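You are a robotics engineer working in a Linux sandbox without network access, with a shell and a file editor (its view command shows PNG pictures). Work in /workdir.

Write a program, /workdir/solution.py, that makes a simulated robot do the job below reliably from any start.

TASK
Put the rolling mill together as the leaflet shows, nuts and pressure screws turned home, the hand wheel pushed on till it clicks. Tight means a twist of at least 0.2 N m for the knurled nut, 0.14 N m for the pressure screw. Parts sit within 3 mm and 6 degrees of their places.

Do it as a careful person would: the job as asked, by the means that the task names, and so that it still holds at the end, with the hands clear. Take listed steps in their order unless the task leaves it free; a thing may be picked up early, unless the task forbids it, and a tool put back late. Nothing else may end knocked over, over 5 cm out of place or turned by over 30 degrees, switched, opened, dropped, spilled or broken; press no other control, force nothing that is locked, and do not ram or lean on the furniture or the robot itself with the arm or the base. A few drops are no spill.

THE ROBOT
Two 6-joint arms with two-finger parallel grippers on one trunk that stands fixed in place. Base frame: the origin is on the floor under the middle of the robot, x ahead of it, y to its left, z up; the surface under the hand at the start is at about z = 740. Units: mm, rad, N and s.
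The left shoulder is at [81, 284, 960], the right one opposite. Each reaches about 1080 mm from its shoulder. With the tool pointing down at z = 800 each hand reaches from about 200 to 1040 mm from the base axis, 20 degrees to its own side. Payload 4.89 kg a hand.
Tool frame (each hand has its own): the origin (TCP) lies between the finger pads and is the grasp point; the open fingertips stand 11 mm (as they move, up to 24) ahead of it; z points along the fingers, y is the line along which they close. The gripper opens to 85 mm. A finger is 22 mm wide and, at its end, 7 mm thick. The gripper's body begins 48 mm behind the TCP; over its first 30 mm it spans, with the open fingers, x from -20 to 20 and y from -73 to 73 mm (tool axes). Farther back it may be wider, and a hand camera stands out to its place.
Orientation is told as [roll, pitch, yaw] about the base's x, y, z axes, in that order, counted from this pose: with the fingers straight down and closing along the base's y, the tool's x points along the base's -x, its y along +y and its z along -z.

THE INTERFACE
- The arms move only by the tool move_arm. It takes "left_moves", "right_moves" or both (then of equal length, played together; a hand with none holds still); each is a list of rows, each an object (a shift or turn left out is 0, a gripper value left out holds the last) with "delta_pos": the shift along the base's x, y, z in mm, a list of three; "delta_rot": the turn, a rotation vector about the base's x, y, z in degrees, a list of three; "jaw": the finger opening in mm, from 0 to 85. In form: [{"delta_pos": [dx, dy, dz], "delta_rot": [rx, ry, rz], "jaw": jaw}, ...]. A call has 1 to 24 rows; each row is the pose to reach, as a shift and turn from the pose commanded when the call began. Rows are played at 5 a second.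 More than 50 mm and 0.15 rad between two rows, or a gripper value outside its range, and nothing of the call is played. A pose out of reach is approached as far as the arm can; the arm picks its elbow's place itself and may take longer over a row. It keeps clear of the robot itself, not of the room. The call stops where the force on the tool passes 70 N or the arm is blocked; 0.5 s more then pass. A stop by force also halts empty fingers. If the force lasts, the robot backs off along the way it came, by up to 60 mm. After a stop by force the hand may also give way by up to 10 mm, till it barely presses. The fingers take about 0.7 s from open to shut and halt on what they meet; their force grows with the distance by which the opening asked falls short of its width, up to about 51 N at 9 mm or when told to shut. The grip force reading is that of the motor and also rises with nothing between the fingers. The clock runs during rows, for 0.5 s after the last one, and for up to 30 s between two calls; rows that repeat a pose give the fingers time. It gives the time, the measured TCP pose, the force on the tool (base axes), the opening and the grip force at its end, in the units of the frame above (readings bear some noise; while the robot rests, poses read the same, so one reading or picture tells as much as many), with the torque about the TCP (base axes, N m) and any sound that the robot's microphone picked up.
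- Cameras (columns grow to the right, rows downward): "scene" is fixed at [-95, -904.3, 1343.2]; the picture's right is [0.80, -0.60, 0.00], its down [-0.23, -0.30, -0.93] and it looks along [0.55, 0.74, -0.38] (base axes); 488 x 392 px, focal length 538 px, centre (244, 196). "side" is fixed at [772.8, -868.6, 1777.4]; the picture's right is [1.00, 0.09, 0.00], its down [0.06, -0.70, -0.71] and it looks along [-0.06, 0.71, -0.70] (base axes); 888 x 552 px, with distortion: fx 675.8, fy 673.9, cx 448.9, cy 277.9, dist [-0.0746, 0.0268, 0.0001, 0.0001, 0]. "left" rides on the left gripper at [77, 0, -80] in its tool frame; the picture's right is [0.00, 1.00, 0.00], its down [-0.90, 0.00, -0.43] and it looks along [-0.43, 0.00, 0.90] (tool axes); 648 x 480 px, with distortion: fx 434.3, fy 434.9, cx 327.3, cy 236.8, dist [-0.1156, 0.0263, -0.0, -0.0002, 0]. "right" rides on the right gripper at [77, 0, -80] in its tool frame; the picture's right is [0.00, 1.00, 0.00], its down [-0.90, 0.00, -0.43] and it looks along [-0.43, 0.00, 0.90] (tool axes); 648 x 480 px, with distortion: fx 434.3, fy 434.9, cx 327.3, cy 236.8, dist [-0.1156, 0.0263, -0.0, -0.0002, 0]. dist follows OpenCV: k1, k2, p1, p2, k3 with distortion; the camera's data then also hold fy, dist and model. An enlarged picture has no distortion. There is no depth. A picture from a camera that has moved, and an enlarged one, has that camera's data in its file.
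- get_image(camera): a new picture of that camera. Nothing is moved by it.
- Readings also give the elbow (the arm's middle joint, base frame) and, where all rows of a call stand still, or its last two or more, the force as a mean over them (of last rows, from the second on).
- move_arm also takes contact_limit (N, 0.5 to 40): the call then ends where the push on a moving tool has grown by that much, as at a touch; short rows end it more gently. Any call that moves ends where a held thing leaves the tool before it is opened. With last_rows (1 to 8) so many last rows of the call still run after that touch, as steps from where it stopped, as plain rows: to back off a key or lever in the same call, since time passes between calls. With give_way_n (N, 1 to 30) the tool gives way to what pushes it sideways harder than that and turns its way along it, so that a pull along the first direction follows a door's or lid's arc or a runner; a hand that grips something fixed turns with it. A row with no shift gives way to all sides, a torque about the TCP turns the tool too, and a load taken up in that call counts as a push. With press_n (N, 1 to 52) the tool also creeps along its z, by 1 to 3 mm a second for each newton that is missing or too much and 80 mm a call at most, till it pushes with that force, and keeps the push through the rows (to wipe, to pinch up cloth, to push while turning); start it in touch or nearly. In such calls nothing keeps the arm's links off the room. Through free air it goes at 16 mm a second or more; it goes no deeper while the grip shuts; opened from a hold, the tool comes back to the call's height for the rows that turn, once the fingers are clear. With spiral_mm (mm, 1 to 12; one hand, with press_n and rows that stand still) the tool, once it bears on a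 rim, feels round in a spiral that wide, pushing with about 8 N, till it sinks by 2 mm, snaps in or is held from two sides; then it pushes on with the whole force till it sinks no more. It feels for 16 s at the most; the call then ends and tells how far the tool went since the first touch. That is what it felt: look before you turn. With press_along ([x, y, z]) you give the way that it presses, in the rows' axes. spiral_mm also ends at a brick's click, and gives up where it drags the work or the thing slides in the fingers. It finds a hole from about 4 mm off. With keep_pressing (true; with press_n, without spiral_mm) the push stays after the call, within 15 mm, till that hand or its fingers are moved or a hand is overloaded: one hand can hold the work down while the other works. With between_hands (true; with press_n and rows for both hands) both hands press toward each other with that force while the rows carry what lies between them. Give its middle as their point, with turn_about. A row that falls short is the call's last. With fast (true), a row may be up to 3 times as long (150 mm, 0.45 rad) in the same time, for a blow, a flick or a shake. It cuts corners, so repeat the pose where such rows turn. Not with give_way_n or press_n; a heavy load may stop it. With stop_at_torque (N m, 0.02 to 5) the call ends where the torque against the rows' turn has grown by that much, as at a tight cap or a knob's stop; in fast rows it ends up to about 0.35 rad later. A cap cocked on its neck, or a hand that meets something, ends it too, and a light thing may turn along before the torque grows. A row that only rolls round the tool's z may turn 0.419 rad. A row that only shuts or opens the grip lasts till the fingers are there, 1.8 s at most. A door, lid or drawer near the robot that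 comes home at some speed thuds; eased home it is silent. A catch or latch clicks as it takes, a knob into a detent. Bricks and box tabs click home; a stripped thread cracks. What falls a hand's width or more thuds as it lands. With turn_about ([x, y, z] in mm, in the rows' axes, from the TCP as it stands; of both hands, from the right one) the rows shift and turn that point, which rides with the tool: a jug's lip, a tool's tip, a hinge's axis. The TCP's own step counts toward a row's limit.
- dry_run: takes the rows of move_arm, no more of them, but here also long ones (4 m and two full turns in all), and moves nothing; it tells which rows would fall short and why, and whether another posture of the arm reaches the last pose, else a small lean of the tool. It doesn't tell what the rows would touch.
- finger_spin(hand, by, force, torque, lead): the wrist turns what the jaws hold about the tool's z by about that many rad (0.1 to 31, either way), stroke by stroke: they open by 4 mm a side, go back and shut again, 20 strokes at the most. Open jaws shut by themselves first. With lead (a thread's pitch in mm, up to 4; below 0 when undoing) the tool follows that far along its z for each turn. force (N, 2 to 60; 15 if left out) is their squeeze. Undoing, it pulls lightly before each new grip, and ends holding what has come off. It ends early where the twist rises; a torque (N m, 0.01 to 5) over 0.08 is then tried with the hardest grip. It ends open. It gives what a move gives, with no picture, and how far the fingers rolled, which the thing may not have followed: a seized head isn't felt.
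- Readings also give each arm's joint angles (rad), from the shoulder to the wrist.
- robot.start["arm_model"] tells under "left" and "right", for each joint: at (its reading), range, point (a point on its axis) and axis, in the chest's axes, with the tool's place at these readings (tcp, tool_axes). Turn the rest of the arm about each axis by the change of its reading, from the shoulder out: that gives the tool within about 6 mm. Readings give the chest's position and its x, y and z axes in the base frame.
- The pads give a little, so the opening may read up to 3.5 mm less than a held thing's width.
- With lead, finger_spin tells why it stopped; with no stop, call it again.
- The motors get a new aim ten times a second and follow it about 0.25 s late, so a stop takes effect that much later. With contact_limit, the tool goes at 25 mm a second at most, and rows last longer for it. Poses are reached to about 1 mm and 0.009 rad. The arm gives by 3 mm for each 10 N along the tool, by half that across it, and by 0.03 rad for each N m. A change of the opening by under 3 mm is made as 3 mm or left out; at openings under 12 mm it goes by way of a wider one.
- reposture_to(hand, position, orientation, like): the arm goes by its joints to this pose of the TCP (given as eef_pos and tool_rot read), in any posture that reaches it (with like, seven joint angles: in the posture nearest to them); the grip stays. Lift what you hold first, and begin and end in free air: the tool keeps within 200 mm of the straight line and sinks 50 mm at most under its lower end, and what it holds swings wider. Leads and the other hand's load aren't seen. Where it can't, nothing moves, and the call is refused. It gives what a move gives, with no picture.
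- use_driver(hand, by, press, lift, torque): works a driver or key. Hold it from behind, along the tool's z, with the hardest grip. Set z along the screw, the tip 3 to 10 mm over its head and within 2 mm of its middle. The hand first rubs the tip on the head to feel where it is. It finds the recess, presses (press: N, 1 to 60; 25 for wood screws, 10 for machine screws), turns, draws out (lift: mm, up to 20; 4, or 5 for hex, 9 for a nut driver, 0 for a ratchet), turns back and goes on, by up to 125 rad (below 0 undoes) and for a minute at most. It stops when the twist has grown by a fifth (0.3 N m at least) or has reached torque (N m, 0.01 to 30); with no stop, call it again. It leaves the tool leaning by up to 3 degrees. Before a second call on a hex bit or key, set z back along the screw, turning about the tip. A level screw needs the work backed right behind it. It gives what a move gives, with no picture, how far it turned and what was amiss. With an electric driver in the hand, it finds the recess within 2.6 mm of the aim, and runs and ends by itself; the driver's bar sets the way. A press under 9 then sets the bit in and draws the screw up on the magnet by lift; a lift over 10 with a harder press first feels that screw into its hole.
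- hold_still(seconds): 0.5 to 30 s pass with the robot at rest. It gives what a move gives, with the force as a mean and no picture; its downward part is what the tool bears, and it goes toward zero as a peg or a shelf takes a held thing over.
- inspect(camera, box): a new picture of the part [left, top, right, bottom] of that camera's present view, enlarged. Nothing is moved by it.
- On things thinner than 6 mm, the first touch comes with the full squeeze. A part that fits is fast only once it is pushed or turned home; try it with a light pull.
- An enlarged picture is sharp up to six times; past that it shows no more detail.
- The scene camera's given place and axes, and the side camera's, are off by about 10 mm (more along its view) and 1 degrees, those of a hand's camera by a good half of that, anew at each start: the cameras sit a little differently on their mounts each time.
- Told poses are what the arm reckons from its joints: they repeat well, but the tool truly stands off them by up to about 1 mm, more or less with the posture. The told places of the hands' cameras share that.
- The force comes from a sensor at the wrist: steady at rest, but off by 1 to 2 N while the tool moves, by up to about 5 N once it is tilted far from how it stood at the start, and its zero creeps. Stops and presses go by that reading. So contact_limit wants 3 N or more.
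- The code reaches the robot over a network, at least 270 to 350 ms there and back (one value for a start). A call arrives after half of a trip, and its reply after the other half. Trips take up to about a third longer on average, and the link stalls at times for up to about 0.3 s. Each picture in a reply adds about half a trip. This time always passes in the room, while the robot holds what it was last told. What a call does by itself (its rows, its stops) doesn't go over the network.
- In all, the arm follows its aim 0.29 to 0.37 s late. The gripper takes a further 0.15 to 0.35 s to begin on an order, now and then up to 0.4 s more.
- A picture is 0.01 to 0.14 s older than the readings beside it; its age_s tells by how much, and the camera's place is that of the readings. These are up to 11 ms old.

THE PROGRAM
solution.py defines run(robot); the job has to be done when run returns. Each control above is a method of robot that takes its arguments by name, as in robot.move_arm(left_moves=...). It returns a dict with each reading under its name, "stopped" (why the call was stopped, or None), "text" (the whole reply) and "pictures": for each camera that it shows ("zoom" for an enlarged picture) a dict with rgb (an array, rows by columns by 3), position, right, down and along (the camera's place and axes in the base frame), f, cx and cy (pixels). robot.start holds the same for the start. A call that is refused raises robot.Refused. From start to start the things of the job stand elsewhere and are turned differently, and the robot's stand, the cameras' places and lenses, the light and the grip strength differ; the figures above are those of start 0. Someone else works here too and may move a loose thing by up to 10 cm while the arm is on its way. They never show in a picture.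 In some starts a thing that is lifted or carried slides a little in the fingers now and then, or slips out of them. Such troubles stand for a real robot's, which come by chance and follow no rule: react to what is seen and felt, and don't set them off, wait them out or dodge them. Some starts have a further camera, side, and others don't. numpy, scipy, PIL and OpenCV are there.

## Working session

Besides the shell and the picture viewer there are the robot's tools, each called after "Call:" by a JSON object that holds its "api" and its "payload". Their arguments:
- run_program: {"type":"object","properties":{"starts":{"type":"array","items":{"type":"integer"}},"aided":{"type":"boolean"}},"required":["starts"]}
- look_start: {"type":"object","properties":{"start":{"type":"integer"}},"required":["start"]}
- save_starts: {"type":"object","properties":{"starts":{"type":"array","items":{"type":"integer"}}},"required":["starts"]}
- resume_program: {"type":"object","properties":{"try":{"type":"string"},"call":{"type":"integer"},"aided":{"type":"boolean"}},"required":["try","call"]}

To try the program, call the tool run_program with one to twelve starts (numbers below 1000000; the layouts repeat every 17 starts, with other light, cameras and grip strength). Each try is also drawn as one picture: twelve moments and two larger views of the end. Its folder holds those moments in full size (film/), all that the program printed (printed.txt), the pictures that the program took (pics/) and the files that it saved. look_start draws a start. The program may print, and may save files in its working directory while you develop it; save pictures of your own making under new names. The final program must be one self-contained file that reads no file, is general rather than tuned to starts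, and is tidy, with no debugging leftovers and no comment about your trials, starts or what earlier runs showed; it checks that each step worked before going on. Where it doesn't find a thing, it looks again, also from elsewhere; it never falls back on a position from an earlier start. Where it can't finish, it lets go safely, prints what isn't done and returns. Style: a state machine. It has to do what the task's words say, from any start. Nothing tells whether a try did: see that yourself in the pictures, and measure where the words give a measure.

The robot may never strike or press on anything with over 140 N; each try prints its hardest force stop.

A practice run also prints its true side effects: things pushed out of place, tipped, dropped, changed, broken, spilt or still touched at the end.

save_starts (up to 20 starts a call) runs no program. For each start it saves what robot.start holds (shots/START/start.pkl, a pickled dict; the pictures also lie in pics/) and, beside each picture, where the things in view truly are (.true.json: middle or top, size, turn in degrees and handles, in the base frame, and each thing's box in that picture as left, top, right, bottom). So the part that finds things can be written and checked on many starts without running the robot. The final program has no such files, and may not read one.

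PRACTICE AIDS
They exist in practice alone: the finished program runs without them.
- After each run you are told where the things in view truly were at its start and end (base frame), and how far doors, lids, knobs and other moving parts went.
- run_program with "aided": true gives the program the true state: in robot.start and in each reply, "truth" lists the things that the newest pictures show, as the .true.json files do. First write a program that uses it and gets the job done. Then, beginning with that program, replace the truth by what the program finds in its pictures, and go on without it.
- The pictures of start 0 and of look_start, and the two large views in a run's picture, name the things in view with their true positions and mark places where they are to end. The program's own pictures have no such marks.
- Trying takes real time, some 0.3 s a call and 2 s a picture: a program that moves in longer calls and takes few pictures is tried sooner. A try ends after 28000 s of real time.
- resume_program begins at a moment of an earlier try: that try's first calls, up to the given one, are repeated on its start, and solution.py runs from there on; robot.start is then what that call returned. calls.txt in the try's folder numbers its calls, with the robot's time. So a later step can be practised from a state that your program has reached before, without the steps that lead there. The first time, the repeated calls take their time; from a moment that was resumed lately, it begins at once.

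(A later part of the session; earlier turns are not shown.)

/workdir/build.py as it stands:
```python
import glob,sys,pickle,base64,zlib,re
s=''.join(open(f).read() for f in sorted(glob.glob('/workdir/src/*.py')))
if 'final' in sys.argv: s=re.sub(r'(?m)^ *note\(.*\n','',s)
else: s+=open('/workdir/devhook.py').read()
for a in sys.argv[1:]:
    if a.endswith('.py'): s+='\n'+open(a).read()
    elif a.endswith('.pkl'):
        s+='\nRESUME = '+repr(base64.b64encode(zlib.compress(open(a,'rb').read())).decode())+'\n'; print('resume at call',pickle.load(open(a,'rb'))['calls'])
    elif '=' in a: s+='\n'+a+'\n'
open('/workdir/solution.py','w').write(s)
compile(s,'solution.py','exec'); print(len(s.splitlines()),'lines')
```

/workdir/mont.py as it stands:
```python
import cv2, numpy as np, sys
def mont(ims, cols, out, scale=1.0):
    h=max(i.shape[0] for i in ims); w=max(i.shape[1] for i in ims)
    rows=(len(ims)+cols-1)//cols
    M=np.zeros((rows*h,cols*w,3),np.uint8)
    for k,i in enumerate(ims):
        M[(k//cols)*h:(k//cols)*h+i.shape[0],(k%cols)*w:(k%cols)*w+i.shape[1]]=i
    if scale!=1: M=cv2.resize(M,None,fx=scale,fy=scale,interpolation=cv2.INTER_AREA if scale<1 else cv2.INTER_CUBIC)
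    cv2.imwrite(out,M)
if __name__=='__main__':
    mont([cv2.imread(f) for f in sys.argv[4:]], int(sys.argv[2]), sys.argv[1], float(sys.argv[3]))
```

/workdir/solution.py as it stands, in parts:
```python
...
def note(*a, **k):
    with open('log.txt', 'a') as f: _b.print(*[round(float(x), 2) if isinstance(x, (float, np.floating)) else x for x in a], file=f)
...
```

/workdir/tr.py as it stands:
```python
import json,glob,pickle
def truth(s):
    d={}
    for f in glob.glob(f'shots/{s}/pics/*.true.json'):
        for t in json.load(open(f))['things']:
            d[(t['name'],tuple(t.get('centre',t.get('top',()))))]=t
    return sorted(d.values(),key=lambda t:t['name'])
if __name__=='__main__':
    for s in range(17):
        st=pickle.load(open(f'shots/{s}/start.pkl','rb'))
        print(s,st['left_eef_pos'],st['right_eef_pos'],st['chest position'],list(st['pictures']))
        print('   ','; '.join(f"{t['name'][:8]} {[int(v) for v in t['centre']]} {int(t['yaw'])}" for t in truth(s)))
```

Call:
{"api": "run_program", "payload": {"starts": [0,1]}}

```text
start 0: the program ran to its end; ended at 686 s after 253 calls; force stops 0; side effects: none; picture: runs/051_start0/film.png
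truly, at the start (base frame, mm): saddle bearing middle [531.0, 238.0, 750.0], turned -106.0 degrees; saddle bearing middle [516.0, 298.0, 750.0], turned -116.0 degrees; double bearing middle [611.0, 347.0, 760.0], turned -81.0 degrees; double bearing middle [897.0, 327.0, 760.0], turned 12.0 degrees; arch bearing middle [838.0, 159.0, 756.0], turned -93.0 degrees; arch bearing middle [704.0, 203.0, 756.0], turned -90.0 degrees; long roller middle [707.0, -240.0, 768.0], turned 0.0 degrees; short roller middle [793.0, -224.0, 768.0], turned -180.0 degrees; bridge plate middle [685.0, 421.0, 746.0], turned -18.0 degrees; bridge plate middle [516.0, 395.0, 746.0], turned 164.0 degrees; feed table middle [506.0, 141.0, 756.0], turned -46.0 degrees; feed table middle [548.0, -20.0, 756.0], turned 142.0 degrees; gear guard middle [841.0, 441.0, 799.0], turned 134.0 degrees; knurled nut middle [477.0, -107.0, 747.0], turned -65.0 degrees; knurled nut middle [871.0, -28.0, 747.0], turned -56.0 degrees; knurled nut middle [617.0, 289.0, 747.0], turned 4.0 degrees
truly, at the end (base frame, mm): saddle bearing middle [531.0, 238.0, 750.0], turned -106.0 degrees; saddle bearing middle [516.0, 298.0, 750.0], turned -116.0 degrees; double bearing middle [611.0, 347.0, 760.0], turned -81.0 degrees; double bearing middle [897.0, 327.0, 760.0], turned 12.0 degrees; arch bearing middle [838.0, 159.0, 756.0], turned -93.0 degrees; arch bearing middle [704.0, 203.0, 756.0], turned -90.0 degrees; long roller middle [707.0, -240.0, 768.0], turned 0.0 degrees; short roller middle [793.0, -224.0, 768.0], turned -180.0 degrees; bridge plate middle [700.0, -2.0, 883.0], turned -89.0 degrees; bridge plate middle [700.0, 102.0, 883.0], turned 91.0 degrees; feed table middle [506.0, 141.0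, 756.0], turned -46.0 degrees; feed table middle [548.0, -20.0, 756.0], turned 142.0 degrees; gear guard middle [841.0, 441.0, 799.0], turned 134.0 degrees; knurled nut middle [735.0, 102.0, 896.0], turned -23.0 degrees; knurled nut middle [871.0, -28.0, 747.0], turned -56.0 degrees; knurled nut middle [617.0, 289.0, 747.0], turned 4.0 degrees
threaded False; threaded True; Setback: the bridge plate is not seen where it was
Setback: the fingers missed the bridge plate
threaded True;

start 1: the program ran to its end; ended at 432 s after 145 calls; force stops 0; side effects: none; picture: runs/051_start1/film.png
truly, at the start (base frame, mm): saddle bearing middle [679.0, 257.0, 750.0], turned -82.0 degrees; saddle bearing middle [759.0, 402.0, 750.0], turned -95.0 degrees; double bearing middle [692.0, 35.0, 760.0], turned -12.0 degrees; double bearing middle [736.0, 473.0, 760.0], turned -53.0 degrees; arch bearing middle [750.0, 304.0, 756.0], turned -91.0 degrees; arch bearing middle [848.0, 332.0, 756.0], turned -55.0 degrees; long roller middle [857.0, -190.0, 768.0], turned 0.0 degrees; short roller middle [943.0, -174.0, 768.0], turned -180.0 degrees; bridge plate middle [699.0, 137.0, 746.0], turned -9.0 degrees; bridge plate middle [681.0, 567.0, 746.0], turned -7.0 degrees; feed table middle [755.0, -70.0, 756.0], turned -66.0 degrees; feed table middle [738.0, -156.0, 756.0], turned -75.0 degrees; gear guard middle [896.0, 453.0, 799.0], turned 118.0 degrees; knurled nut middle [983.0, 6.0, 747.0], turned -54.0 degrees; knurled nut middle [822.0, -20.0, 747.0], turned 131.0 degrees; knurled nut middle [845.0, 246.0, 747.0], turned -153.0 degrees
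truly, at the end (base frame, mm): saddle bearing middle [679.0, 257.0, 750.0], turned -82.0 degrees; saddle bearing middle [759.0, 402.0, 750.0], turned -95.0 degrees; double bearing middle [692.0, 35.0, 760.0], turned -12.0 degrees; double bearing middle [736.0, 473.0, 760.0], turned -53.0 degrees; arch bearing middle [750.0, 304.0, 756.0], turned -91.0 degrees; arch bearing middle [848.0, 332.0, 756.0], turned -55.0 degrees; long roller middle [857.0, -190.0, 768.0], turned 0.0 degrees; short roller middle [943.0, -174.0, 768.0], turned -180.0 degrees; bridge plate middle [851.0, 152.0, 883.0], turned 91.0 degrees; bridge plate middle [681.0, 567.0, 746.0], turned -7.0 degrees; feed table middle [755.0, -70.0, 756.0], turned -66.0 degrees; feed table middle [738.0, -156.0, 756.0], turned -75.0 degrees; gear guard middle [896.0, 453.0, 799.0], turned 118.0 degrees; knurled nut middle [983.0, 6.0, 747.0], turned -54.0 degrees; knurled nut middle [822.0, -20.0, 747.0], turned 131.0 degrees; knurled nut middle [845.0, 246.0, 747.0], turned -153.0 degrees
Setback: the bridge plate is not seen where it was
threaded True; Setback: no way is found to take the bridge plate
Setback: no way is found to take the bridge plate
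Setback: no way is found to take the bridge plate
Setback: no way is found to take the bridge plate
Setback: no way is found to take the bridge plate
Setback: no way is found to take the bridge plate
Setback: no way is found to take the bridge plate
Setback: no way is found to take the bridge plate
Setback: no way is found to take the bridge plate
Setback: no way is found to take the bridge plate
Setback: no way is found to take the bridge plate
Setback: no way is found to take the bridge plate
Setback: no way is found to take the bridge plate
Setback: no way is found to take the bridge plate
Setback: no way is found to take the bridge plate
Not done: bridge plate, knurled nut, saddle bearing, saddle bearing, long roller, double bearing, double beari
```

```bash
cd /workdir && export OMP_NUM_THREADS=1 OPENBLAS_NUM_THREADS=1; grep -n "threaded\|Setback\|!!" runs/051_start0/log.txt | head -20; python3 build.py final && python3 lint.py; awk 'length>120' solution.py; grep -c "note(" solution.py; cat t11.py | head -60
```

```text
148:threaded False
258:threaded True
310:!! Setback: the bridge plate is not seen where it was
327:!! Setback: the fingers missed the bridge plate
402:threaded True
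2460 lines
unused def __post_init__
triple blanks []
note False
0
# kinematic dry run of the whole state machine: t11.py layout[:seed] ...
import dev,time,sys
from dev import *
from t7 import world
from types import SimpleNamespace as NS
G=Job.advance.__globals__
class Fake:
    Refused=KeyError
    def __init__(s,start): s.start=start; s.rows=0
    def reply(s,h,T,w):
        a=h.joints(T)
        if a is None: raise Trouble('UNREACHABLE')
        return {'stopped':None,'text':'heard: snap rose to the torque',h.side+'_eef_pos':T[:3,3],h.side+'_tool_rot':Rotation.from_matrix((T@pose(pitch=-180))[:3,:3]).as_euler('xyz'),h.side+'_joint angles':np.insert(a,2,0),h.side+'_grip_width':w,h.side+'_gripper_force':0}
    def move_arm(s,**k):
        h=s.job.hands['left_moves' not in k]; rows=k[h.side+'_moves']; w=rows[0].get('jaw',h.opening); s.rows+=len(rows); last=h.aim
        for r in rows:
            T=moved(h.aim,np.r_[r['delta_pos'],r['delta_rot']]); d=difference(last,T); last=T
            assert np.linalg.norm(d[:3])<50 and np.linalg.norm(d[3:])<8.59,d
        if w==0: w=s.job.plan.grip.width
        return s.reply(h,T,w)
    def finger_spin(s,hand,**k):
        h=s.job.hand; return s.reply(h,s.job.seating.tool,h.opening)
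class FHold:
    lasts=True
    def __init__(s,hand,bench,shape,places): s.shape,s.place,s.width=shape,inverse(hand.tool)@places[0]@twist(rng.normal(size=6)*.3),hand.opening
    def follow(s,p): return 0
    def in_view(s,p): return True
G['Hold']=FHold; G['note']=lambda *a:None
Hand.look=lambda h:NS(tool=h.tool)
Crew.sighting=lambda s,p:NS(locate=lambda k,pl,but=None:Thing(k,pl),reconsider=lambda t,s,k:s)
Crew.frame_in=lambda s,p,x:s.bench.frame.place
Crew.refresh=lambda s,p,k,u=True:[]
Crew.place_leaflet=lambda s:None
def find(s,step,hand):
    p=next(s.examine(step.kind,s.bench.frame.place@step.seat,hand),None)
    if p is None: out.append('NOVIEW')
    return 9 if step.thread and not job.tight else 0
Crew.find_in_seat=find
_ex=Bench.explore
def ex(s,*a):
    t=time.time(); r=_ex(s,*a); out.append(f'X{"" if r else "FAIL"}{len(job.done)}:{time.time()-t:.0f}s'); return r
Bench.explore=ex
_fg=Job.forget
Job.search=lambda s:(s.bench.things.append(s.plan.thing) if s.plan and s.plan.thing not in s.bench.things else 0,s.choose)[1]
G['print']=lambda *a:out.append(f'[{len(job.done)} {str(a[0])[:60]}]')
for arg in sys.argv[1:]:
    s,seed=(list(map(int,arg.split(':')))+[0])[:2]; rng=np.random.default_rng(seed); out=[]; t0=time.time()
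    b=world(s); r=Fake(pickle.load(open(f'shots/{s}/start.pkl','rb'))); job=r.job=Job(r); b.hands=job.hands; job.bench=b; job.crew=Crew(job.hands,b)
    free=[t for t in b.things if t.loose and t.kind.stand is None]
    for t in free[-1:]+(list(rng.choice(free,4)) if seed else []):   # the unseen nut, and things moved by someone
        old=t.place
        for k in range(200):
            t.place=(b.frame.place@pose(rng.uniform(-220,200),rng.uniform(-200,300)) if t is free[-1] else shifted(old,np.r_[rng.uniform(-70,70,2),0])@pose(yaw=rng.uniform(-30,30)))
            c=apply(inverse(b.frame.place),t.centre)
            if b.room_round(t.kind.shape,t.place,[t])>15 and c[0]>-225 and c[1]<500: break
        else: t.place=old
    job.run(job.survey)
    out=[o for i,o in enumerate(out) if o not in out[max(0,i-1):i]]
    if 'Not done' in out[-1]: out.append(str([(t.kind.name[:5],apply(inverse(b.frame.place),t.centre).round().tolist()) for t in job.at_hand()])+str(b.frame.place[:2,3]))
    print(arg,' '.join(out),r.rows,'rows',round(time.time()-t0),'s',flush=True)
```

View /workdir/runs/051_start0/film.png

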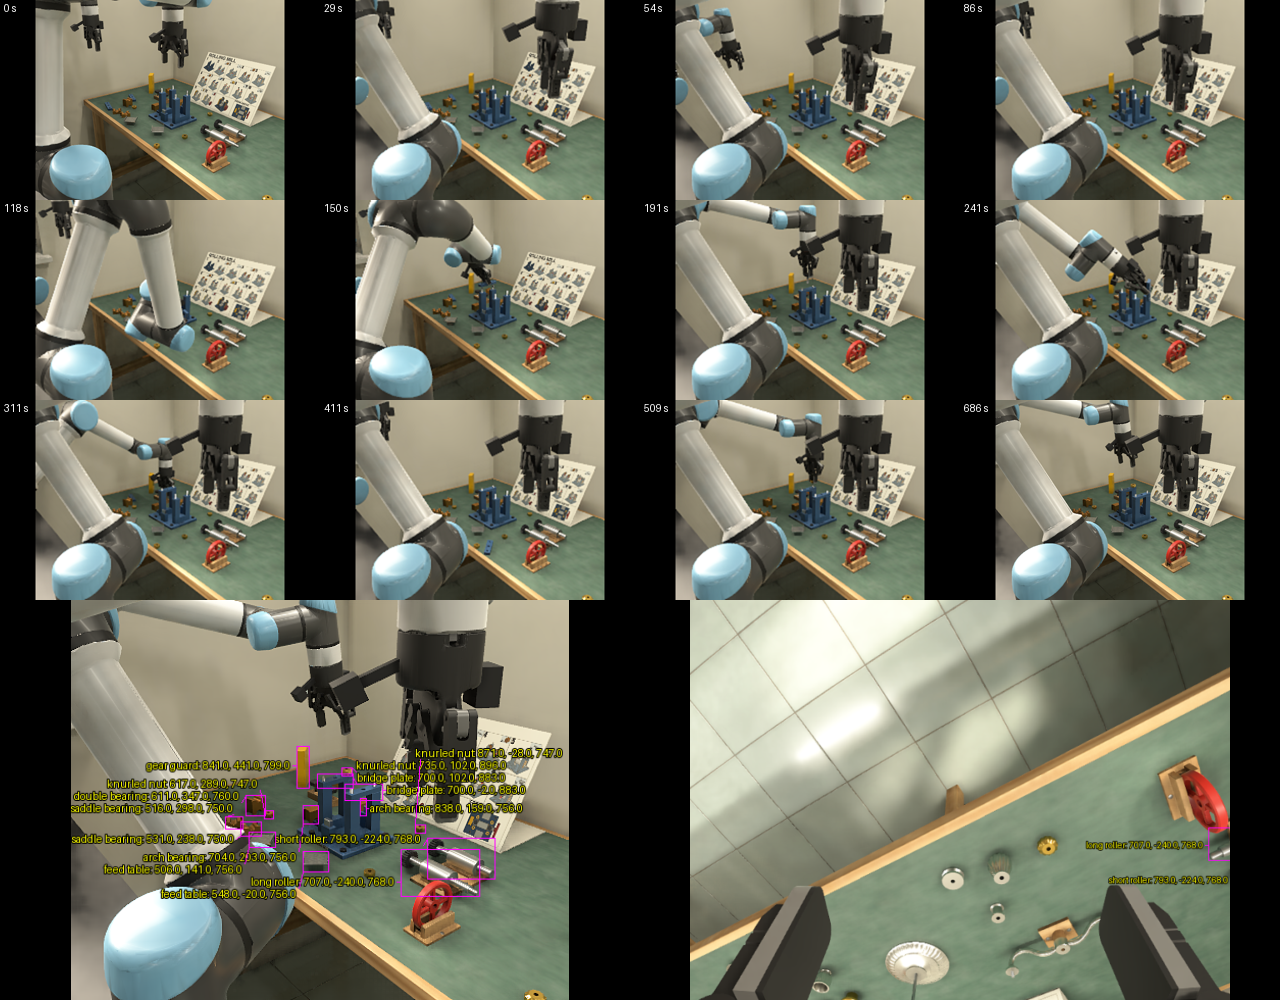

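```bash
cd /workdir && export OMP_NUM_THREADS=1 OPENBLAS_NUM_THREADS=1; head -12 dev.py; (timeout 560 python3 t11.py 0 1 2 3 4 5 6 7 8 > o1.txt 2>&1 & timeout 560 python3 t11.py 9 10 11 12 13 14 15 16 > o2.txt 2>&1; wait); cut -c1-200 o1.txt o2.txt
```

```text
import pickle,glob,os,sys
def load(*names):
    g={'note':print}
    for f in sorted(glob.glob('/workdir/src/*.py')):
        if not names or os.path.basename(f)[0] in names: exec(compile(open(f).read(),f,'exec'),g)
    return g
globals().update(load(*os.environ.get('MODS','')))
from mont import mont
def campose(p):
    T=np.eye(4); R=np.c_[p['right'],p['down'],p['along']]; u,_,v=np.linalg.svd(R); T[:3,:3]=u@v; T[:3,3]=p['position']; return T
def toolpose(st,h):
    return pose(*st[h+'_eef_pos'],*np.degrees(st[h+'_tool_rot']))@np.diag([-1.,1,-1,1])
0 [20 The rolling mill is put together.] 1778 rows 36 s
1 [20 The rolling mill is put together.] 1760 rows 46 s
2 X13:0s [20 The rolling mill is put together.] 1963 rows 50 s
3 X19:0s [20 The rolling mill is put together.] 1559 rows 40 s
4 X3:0s X9:0s [20 The rolling mill is put together.] 1974 rows 46 s
5 X0:0s X19:0s [20 The rolling mill is put together.] 1444 rows 35 s
6 X19:0s [20 The rolling mill is put together.] 1627 rows 42 s
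7 [20 The rolling mill is put together.] 1966 rows 63 s
8 [20 The rolling mill is put together.] 2024 rows 66 s
9 X4:0s X4:1s [20 The rolling mill is put together.] 1902 rows 45 s
10 X9:0s X19:0s [20 The rolling mill is put together.] 1579 rows 41 s
11 X13:0s [20 The rolling mill is put together.] 1733 rows 46 s
12 X19:0s [20 The rolling mill is put together.] 1575 rows 39 s
13 [20 The rolling mill is put together.] 1736 rows 45 s
14 X19:0s [20 The rolling mill is put together.] 1497 rows 40 s
15 [20 The rolling mill is put together.] 1810 rows 48 s
16 [20 The rolling mill is put together.] 1735 rows 47 s
```

```bash
cd /workdir && python3 build.py final && cp solution.py final_v9.py && rm -rf src_v9 && cp -r src src_v9 && ls runs | tail -4 && ls /tmp/bash_jobs.*/ | tail -3; ps aux | grep -c "[t]11.py"
```

```text
2460 lines
049_start0
050_start0
051_start0
051_start1
f4b1a79e2750
0
```

Call:
{"api": "run_program", "payload": {"starts": [318]}}

```text
start 318: the program ran to its end; ended at 2180 s after 553 calls; force stops 0; side effects: none; picture: runs/052_start318/film.png
truly, at the start (base frame, mm): saddle bearing middle [425.0, 221.0, 750.0], turned -122.0 degrees; saddle bearing middle [437.0, 316.0, 750.0], turned -65.0 degrees; double bearing middle [750.0, 194.0, 760.0], turned -55.0 degrees; double bearing middle [797.0, 368.0, 760.0], turned -99.0 degrees; arch bearing middle [519.0, 191.0, 756.0], turned -83.0 degrees; arch bearing middle [542.0, 276.0, 756.0], turned -120.0 degrees; long roller middle [607.0, -240.0, 768.0], turned 0.0 degrees; short roller middle [693.0, -224.0, 768.0], turned -180.0 degrees; bridge plate middle [601.0, 500.0, 746.0], turned 170.0 degrees; bridge plate middle [501.0, 411.0, 746.0], turned -112.0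 degrees; feed table middle [447.0, -42.0, 756.0], turned 110.0 degrees; feed table middle [436.0, -438.0, 756.0], turned -153.0 degrees; gear guard middle [653.0, 261.0, 799.0], turned -172.0 degrees; knurled nut middle [720.0, 88.0, 747.0], turned 27.0 degrees; knurled nut middle [406.0, 115.0, 747.0], turned -24.0 degrees; knurled nut middle [498.0, -151.0, 747.0], turned 116.0 degrees
truly, at the end (base frame, mm): saddle bearing middle [600.0, -2.0, 792.0], turned -90.0 degrees; saddle bearing middle [600.0, 102.0, 792.0], turned -90.0 degrees; double bearing middle [600.0, -2.0, 822.0], turned -90.0 degrees; double bearing middle [600.0, 102.0, 822.0], turned -90.0 degrees; arch bearing middle [600.0, -2.0, 859.0], turned -90.0 degrees; arch bearing middle [600.0, 102.0, 859.0], turned -90.0 degrees; long roller middle [600.0, 46.0, 802.0], turned 0.0 degrees; short roller middle [600.0, 60.0, 843.0], turned -180.0 degrees; bridge plate middle [599.0, -1.0, 883.0], turned 90.0 degrees; bridge plate middle [600.0, 102.0, 883.0], turned -90.0 degrees; feed table middle [662.0, 50.0, 812.0], turned 90.0 degrees; feed table middle [538.0, 50.0, 812.0], turned -91.0 degrees; gear guard middle [600.0, 135.0, 813.0], turned -90.0 degrees; knurled nut middle [635.0, 102.0, 896.0], turned -14.0 degrees; knurled nut middle [635.0, -2.0, 896.0], turned 1.0 degrees; knurled nut middle [565.0, -2.0, 896.0], turned 122.0 degrees
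Setback: the arch bearing did not come up
Setback: the left arm was stopped on its way: stopped in row 15 (left hand): the held thing left the tool; the commanded pose is now the measured one
The rolling mill is put together.
```

View /workdir/runs/052_start318/film.png

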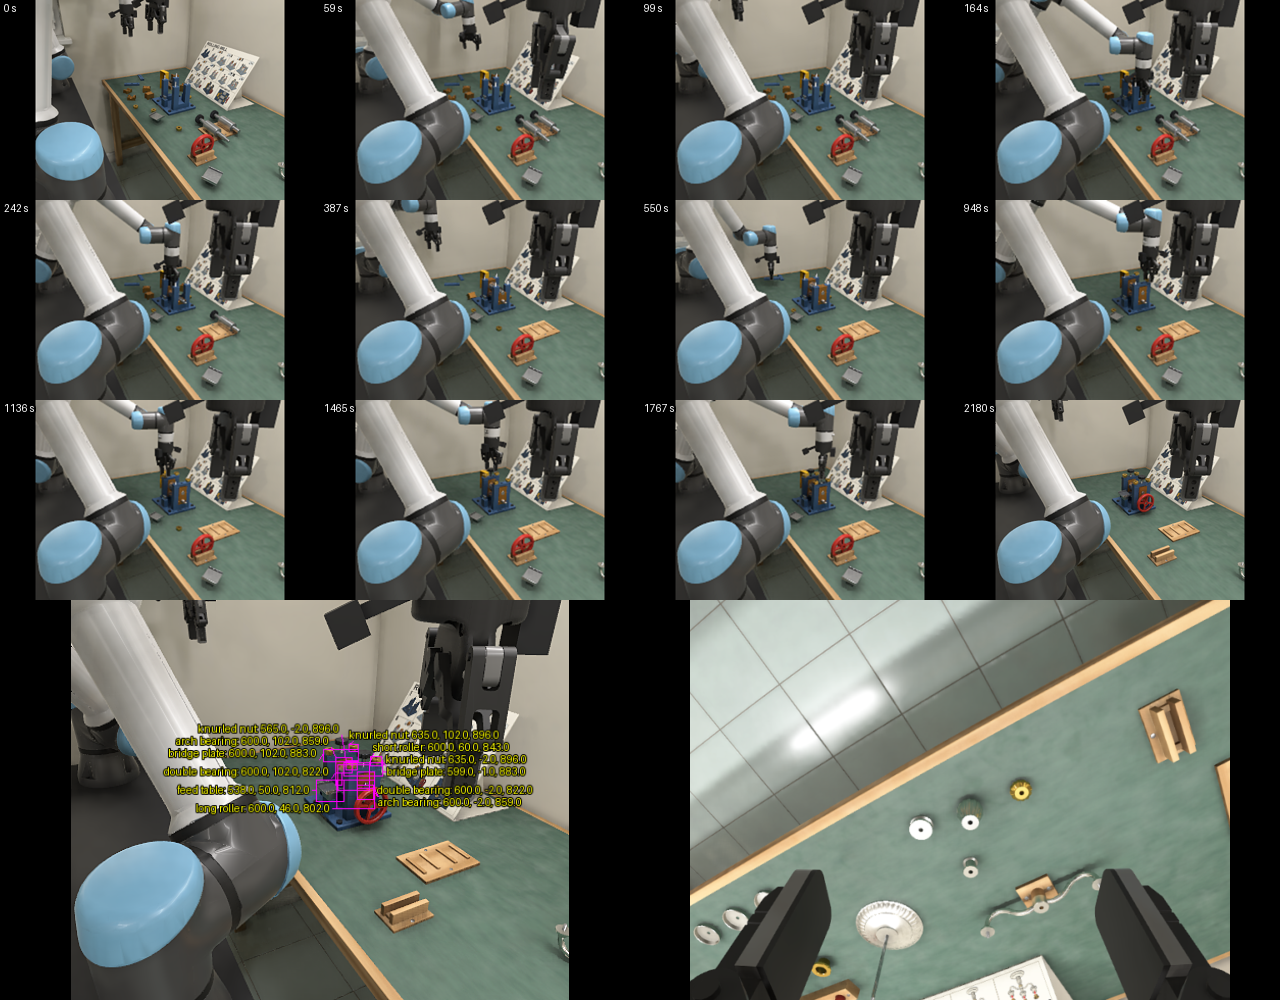

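```bash
cd /workdir; cmp solution.py final_v9.py && echo same; ls runs/052_start318 | head; head -3 runs/052_start318/calls.txt | cut -c1-250; grep -c . runs/052_start318/calls.txt; grep -n "finger_spin" runs/052_start318/calls.txt | cut -c1-140 | head -30
```

```text
same
calls.txt
film
film.png
pics
printed.txt
solution.py
1 0.2 s get_image
2 0.7 s get_image
3 3.1 s move_arm
553
277:277 689.2 s finger_spin
278:278 753.3 s finger_spin
279:279 788.4 s finger_spin
297:297 884.0 s finger_spin
298:298 948.1 s finger_spin
299:299 974.4 s finger_spin
317:317 1071.0 s finger_spin
318:318 1136.0 s finger_spin
319:319 1171.7 s finger_spin
337:337 1265.7 s finger_spin
338:338 1331.3 s finger_spin
339:339 1367.5 s finger_spin
355:355 1465.1 s finger_spin
356:356 1532.2 s finger_spin
357:357 1569.5 s finger_spin
373:373 1664.6 s finger_spin
374:374 1730.5 s finger_spin
375:375 1767.0 s finger_spin
```

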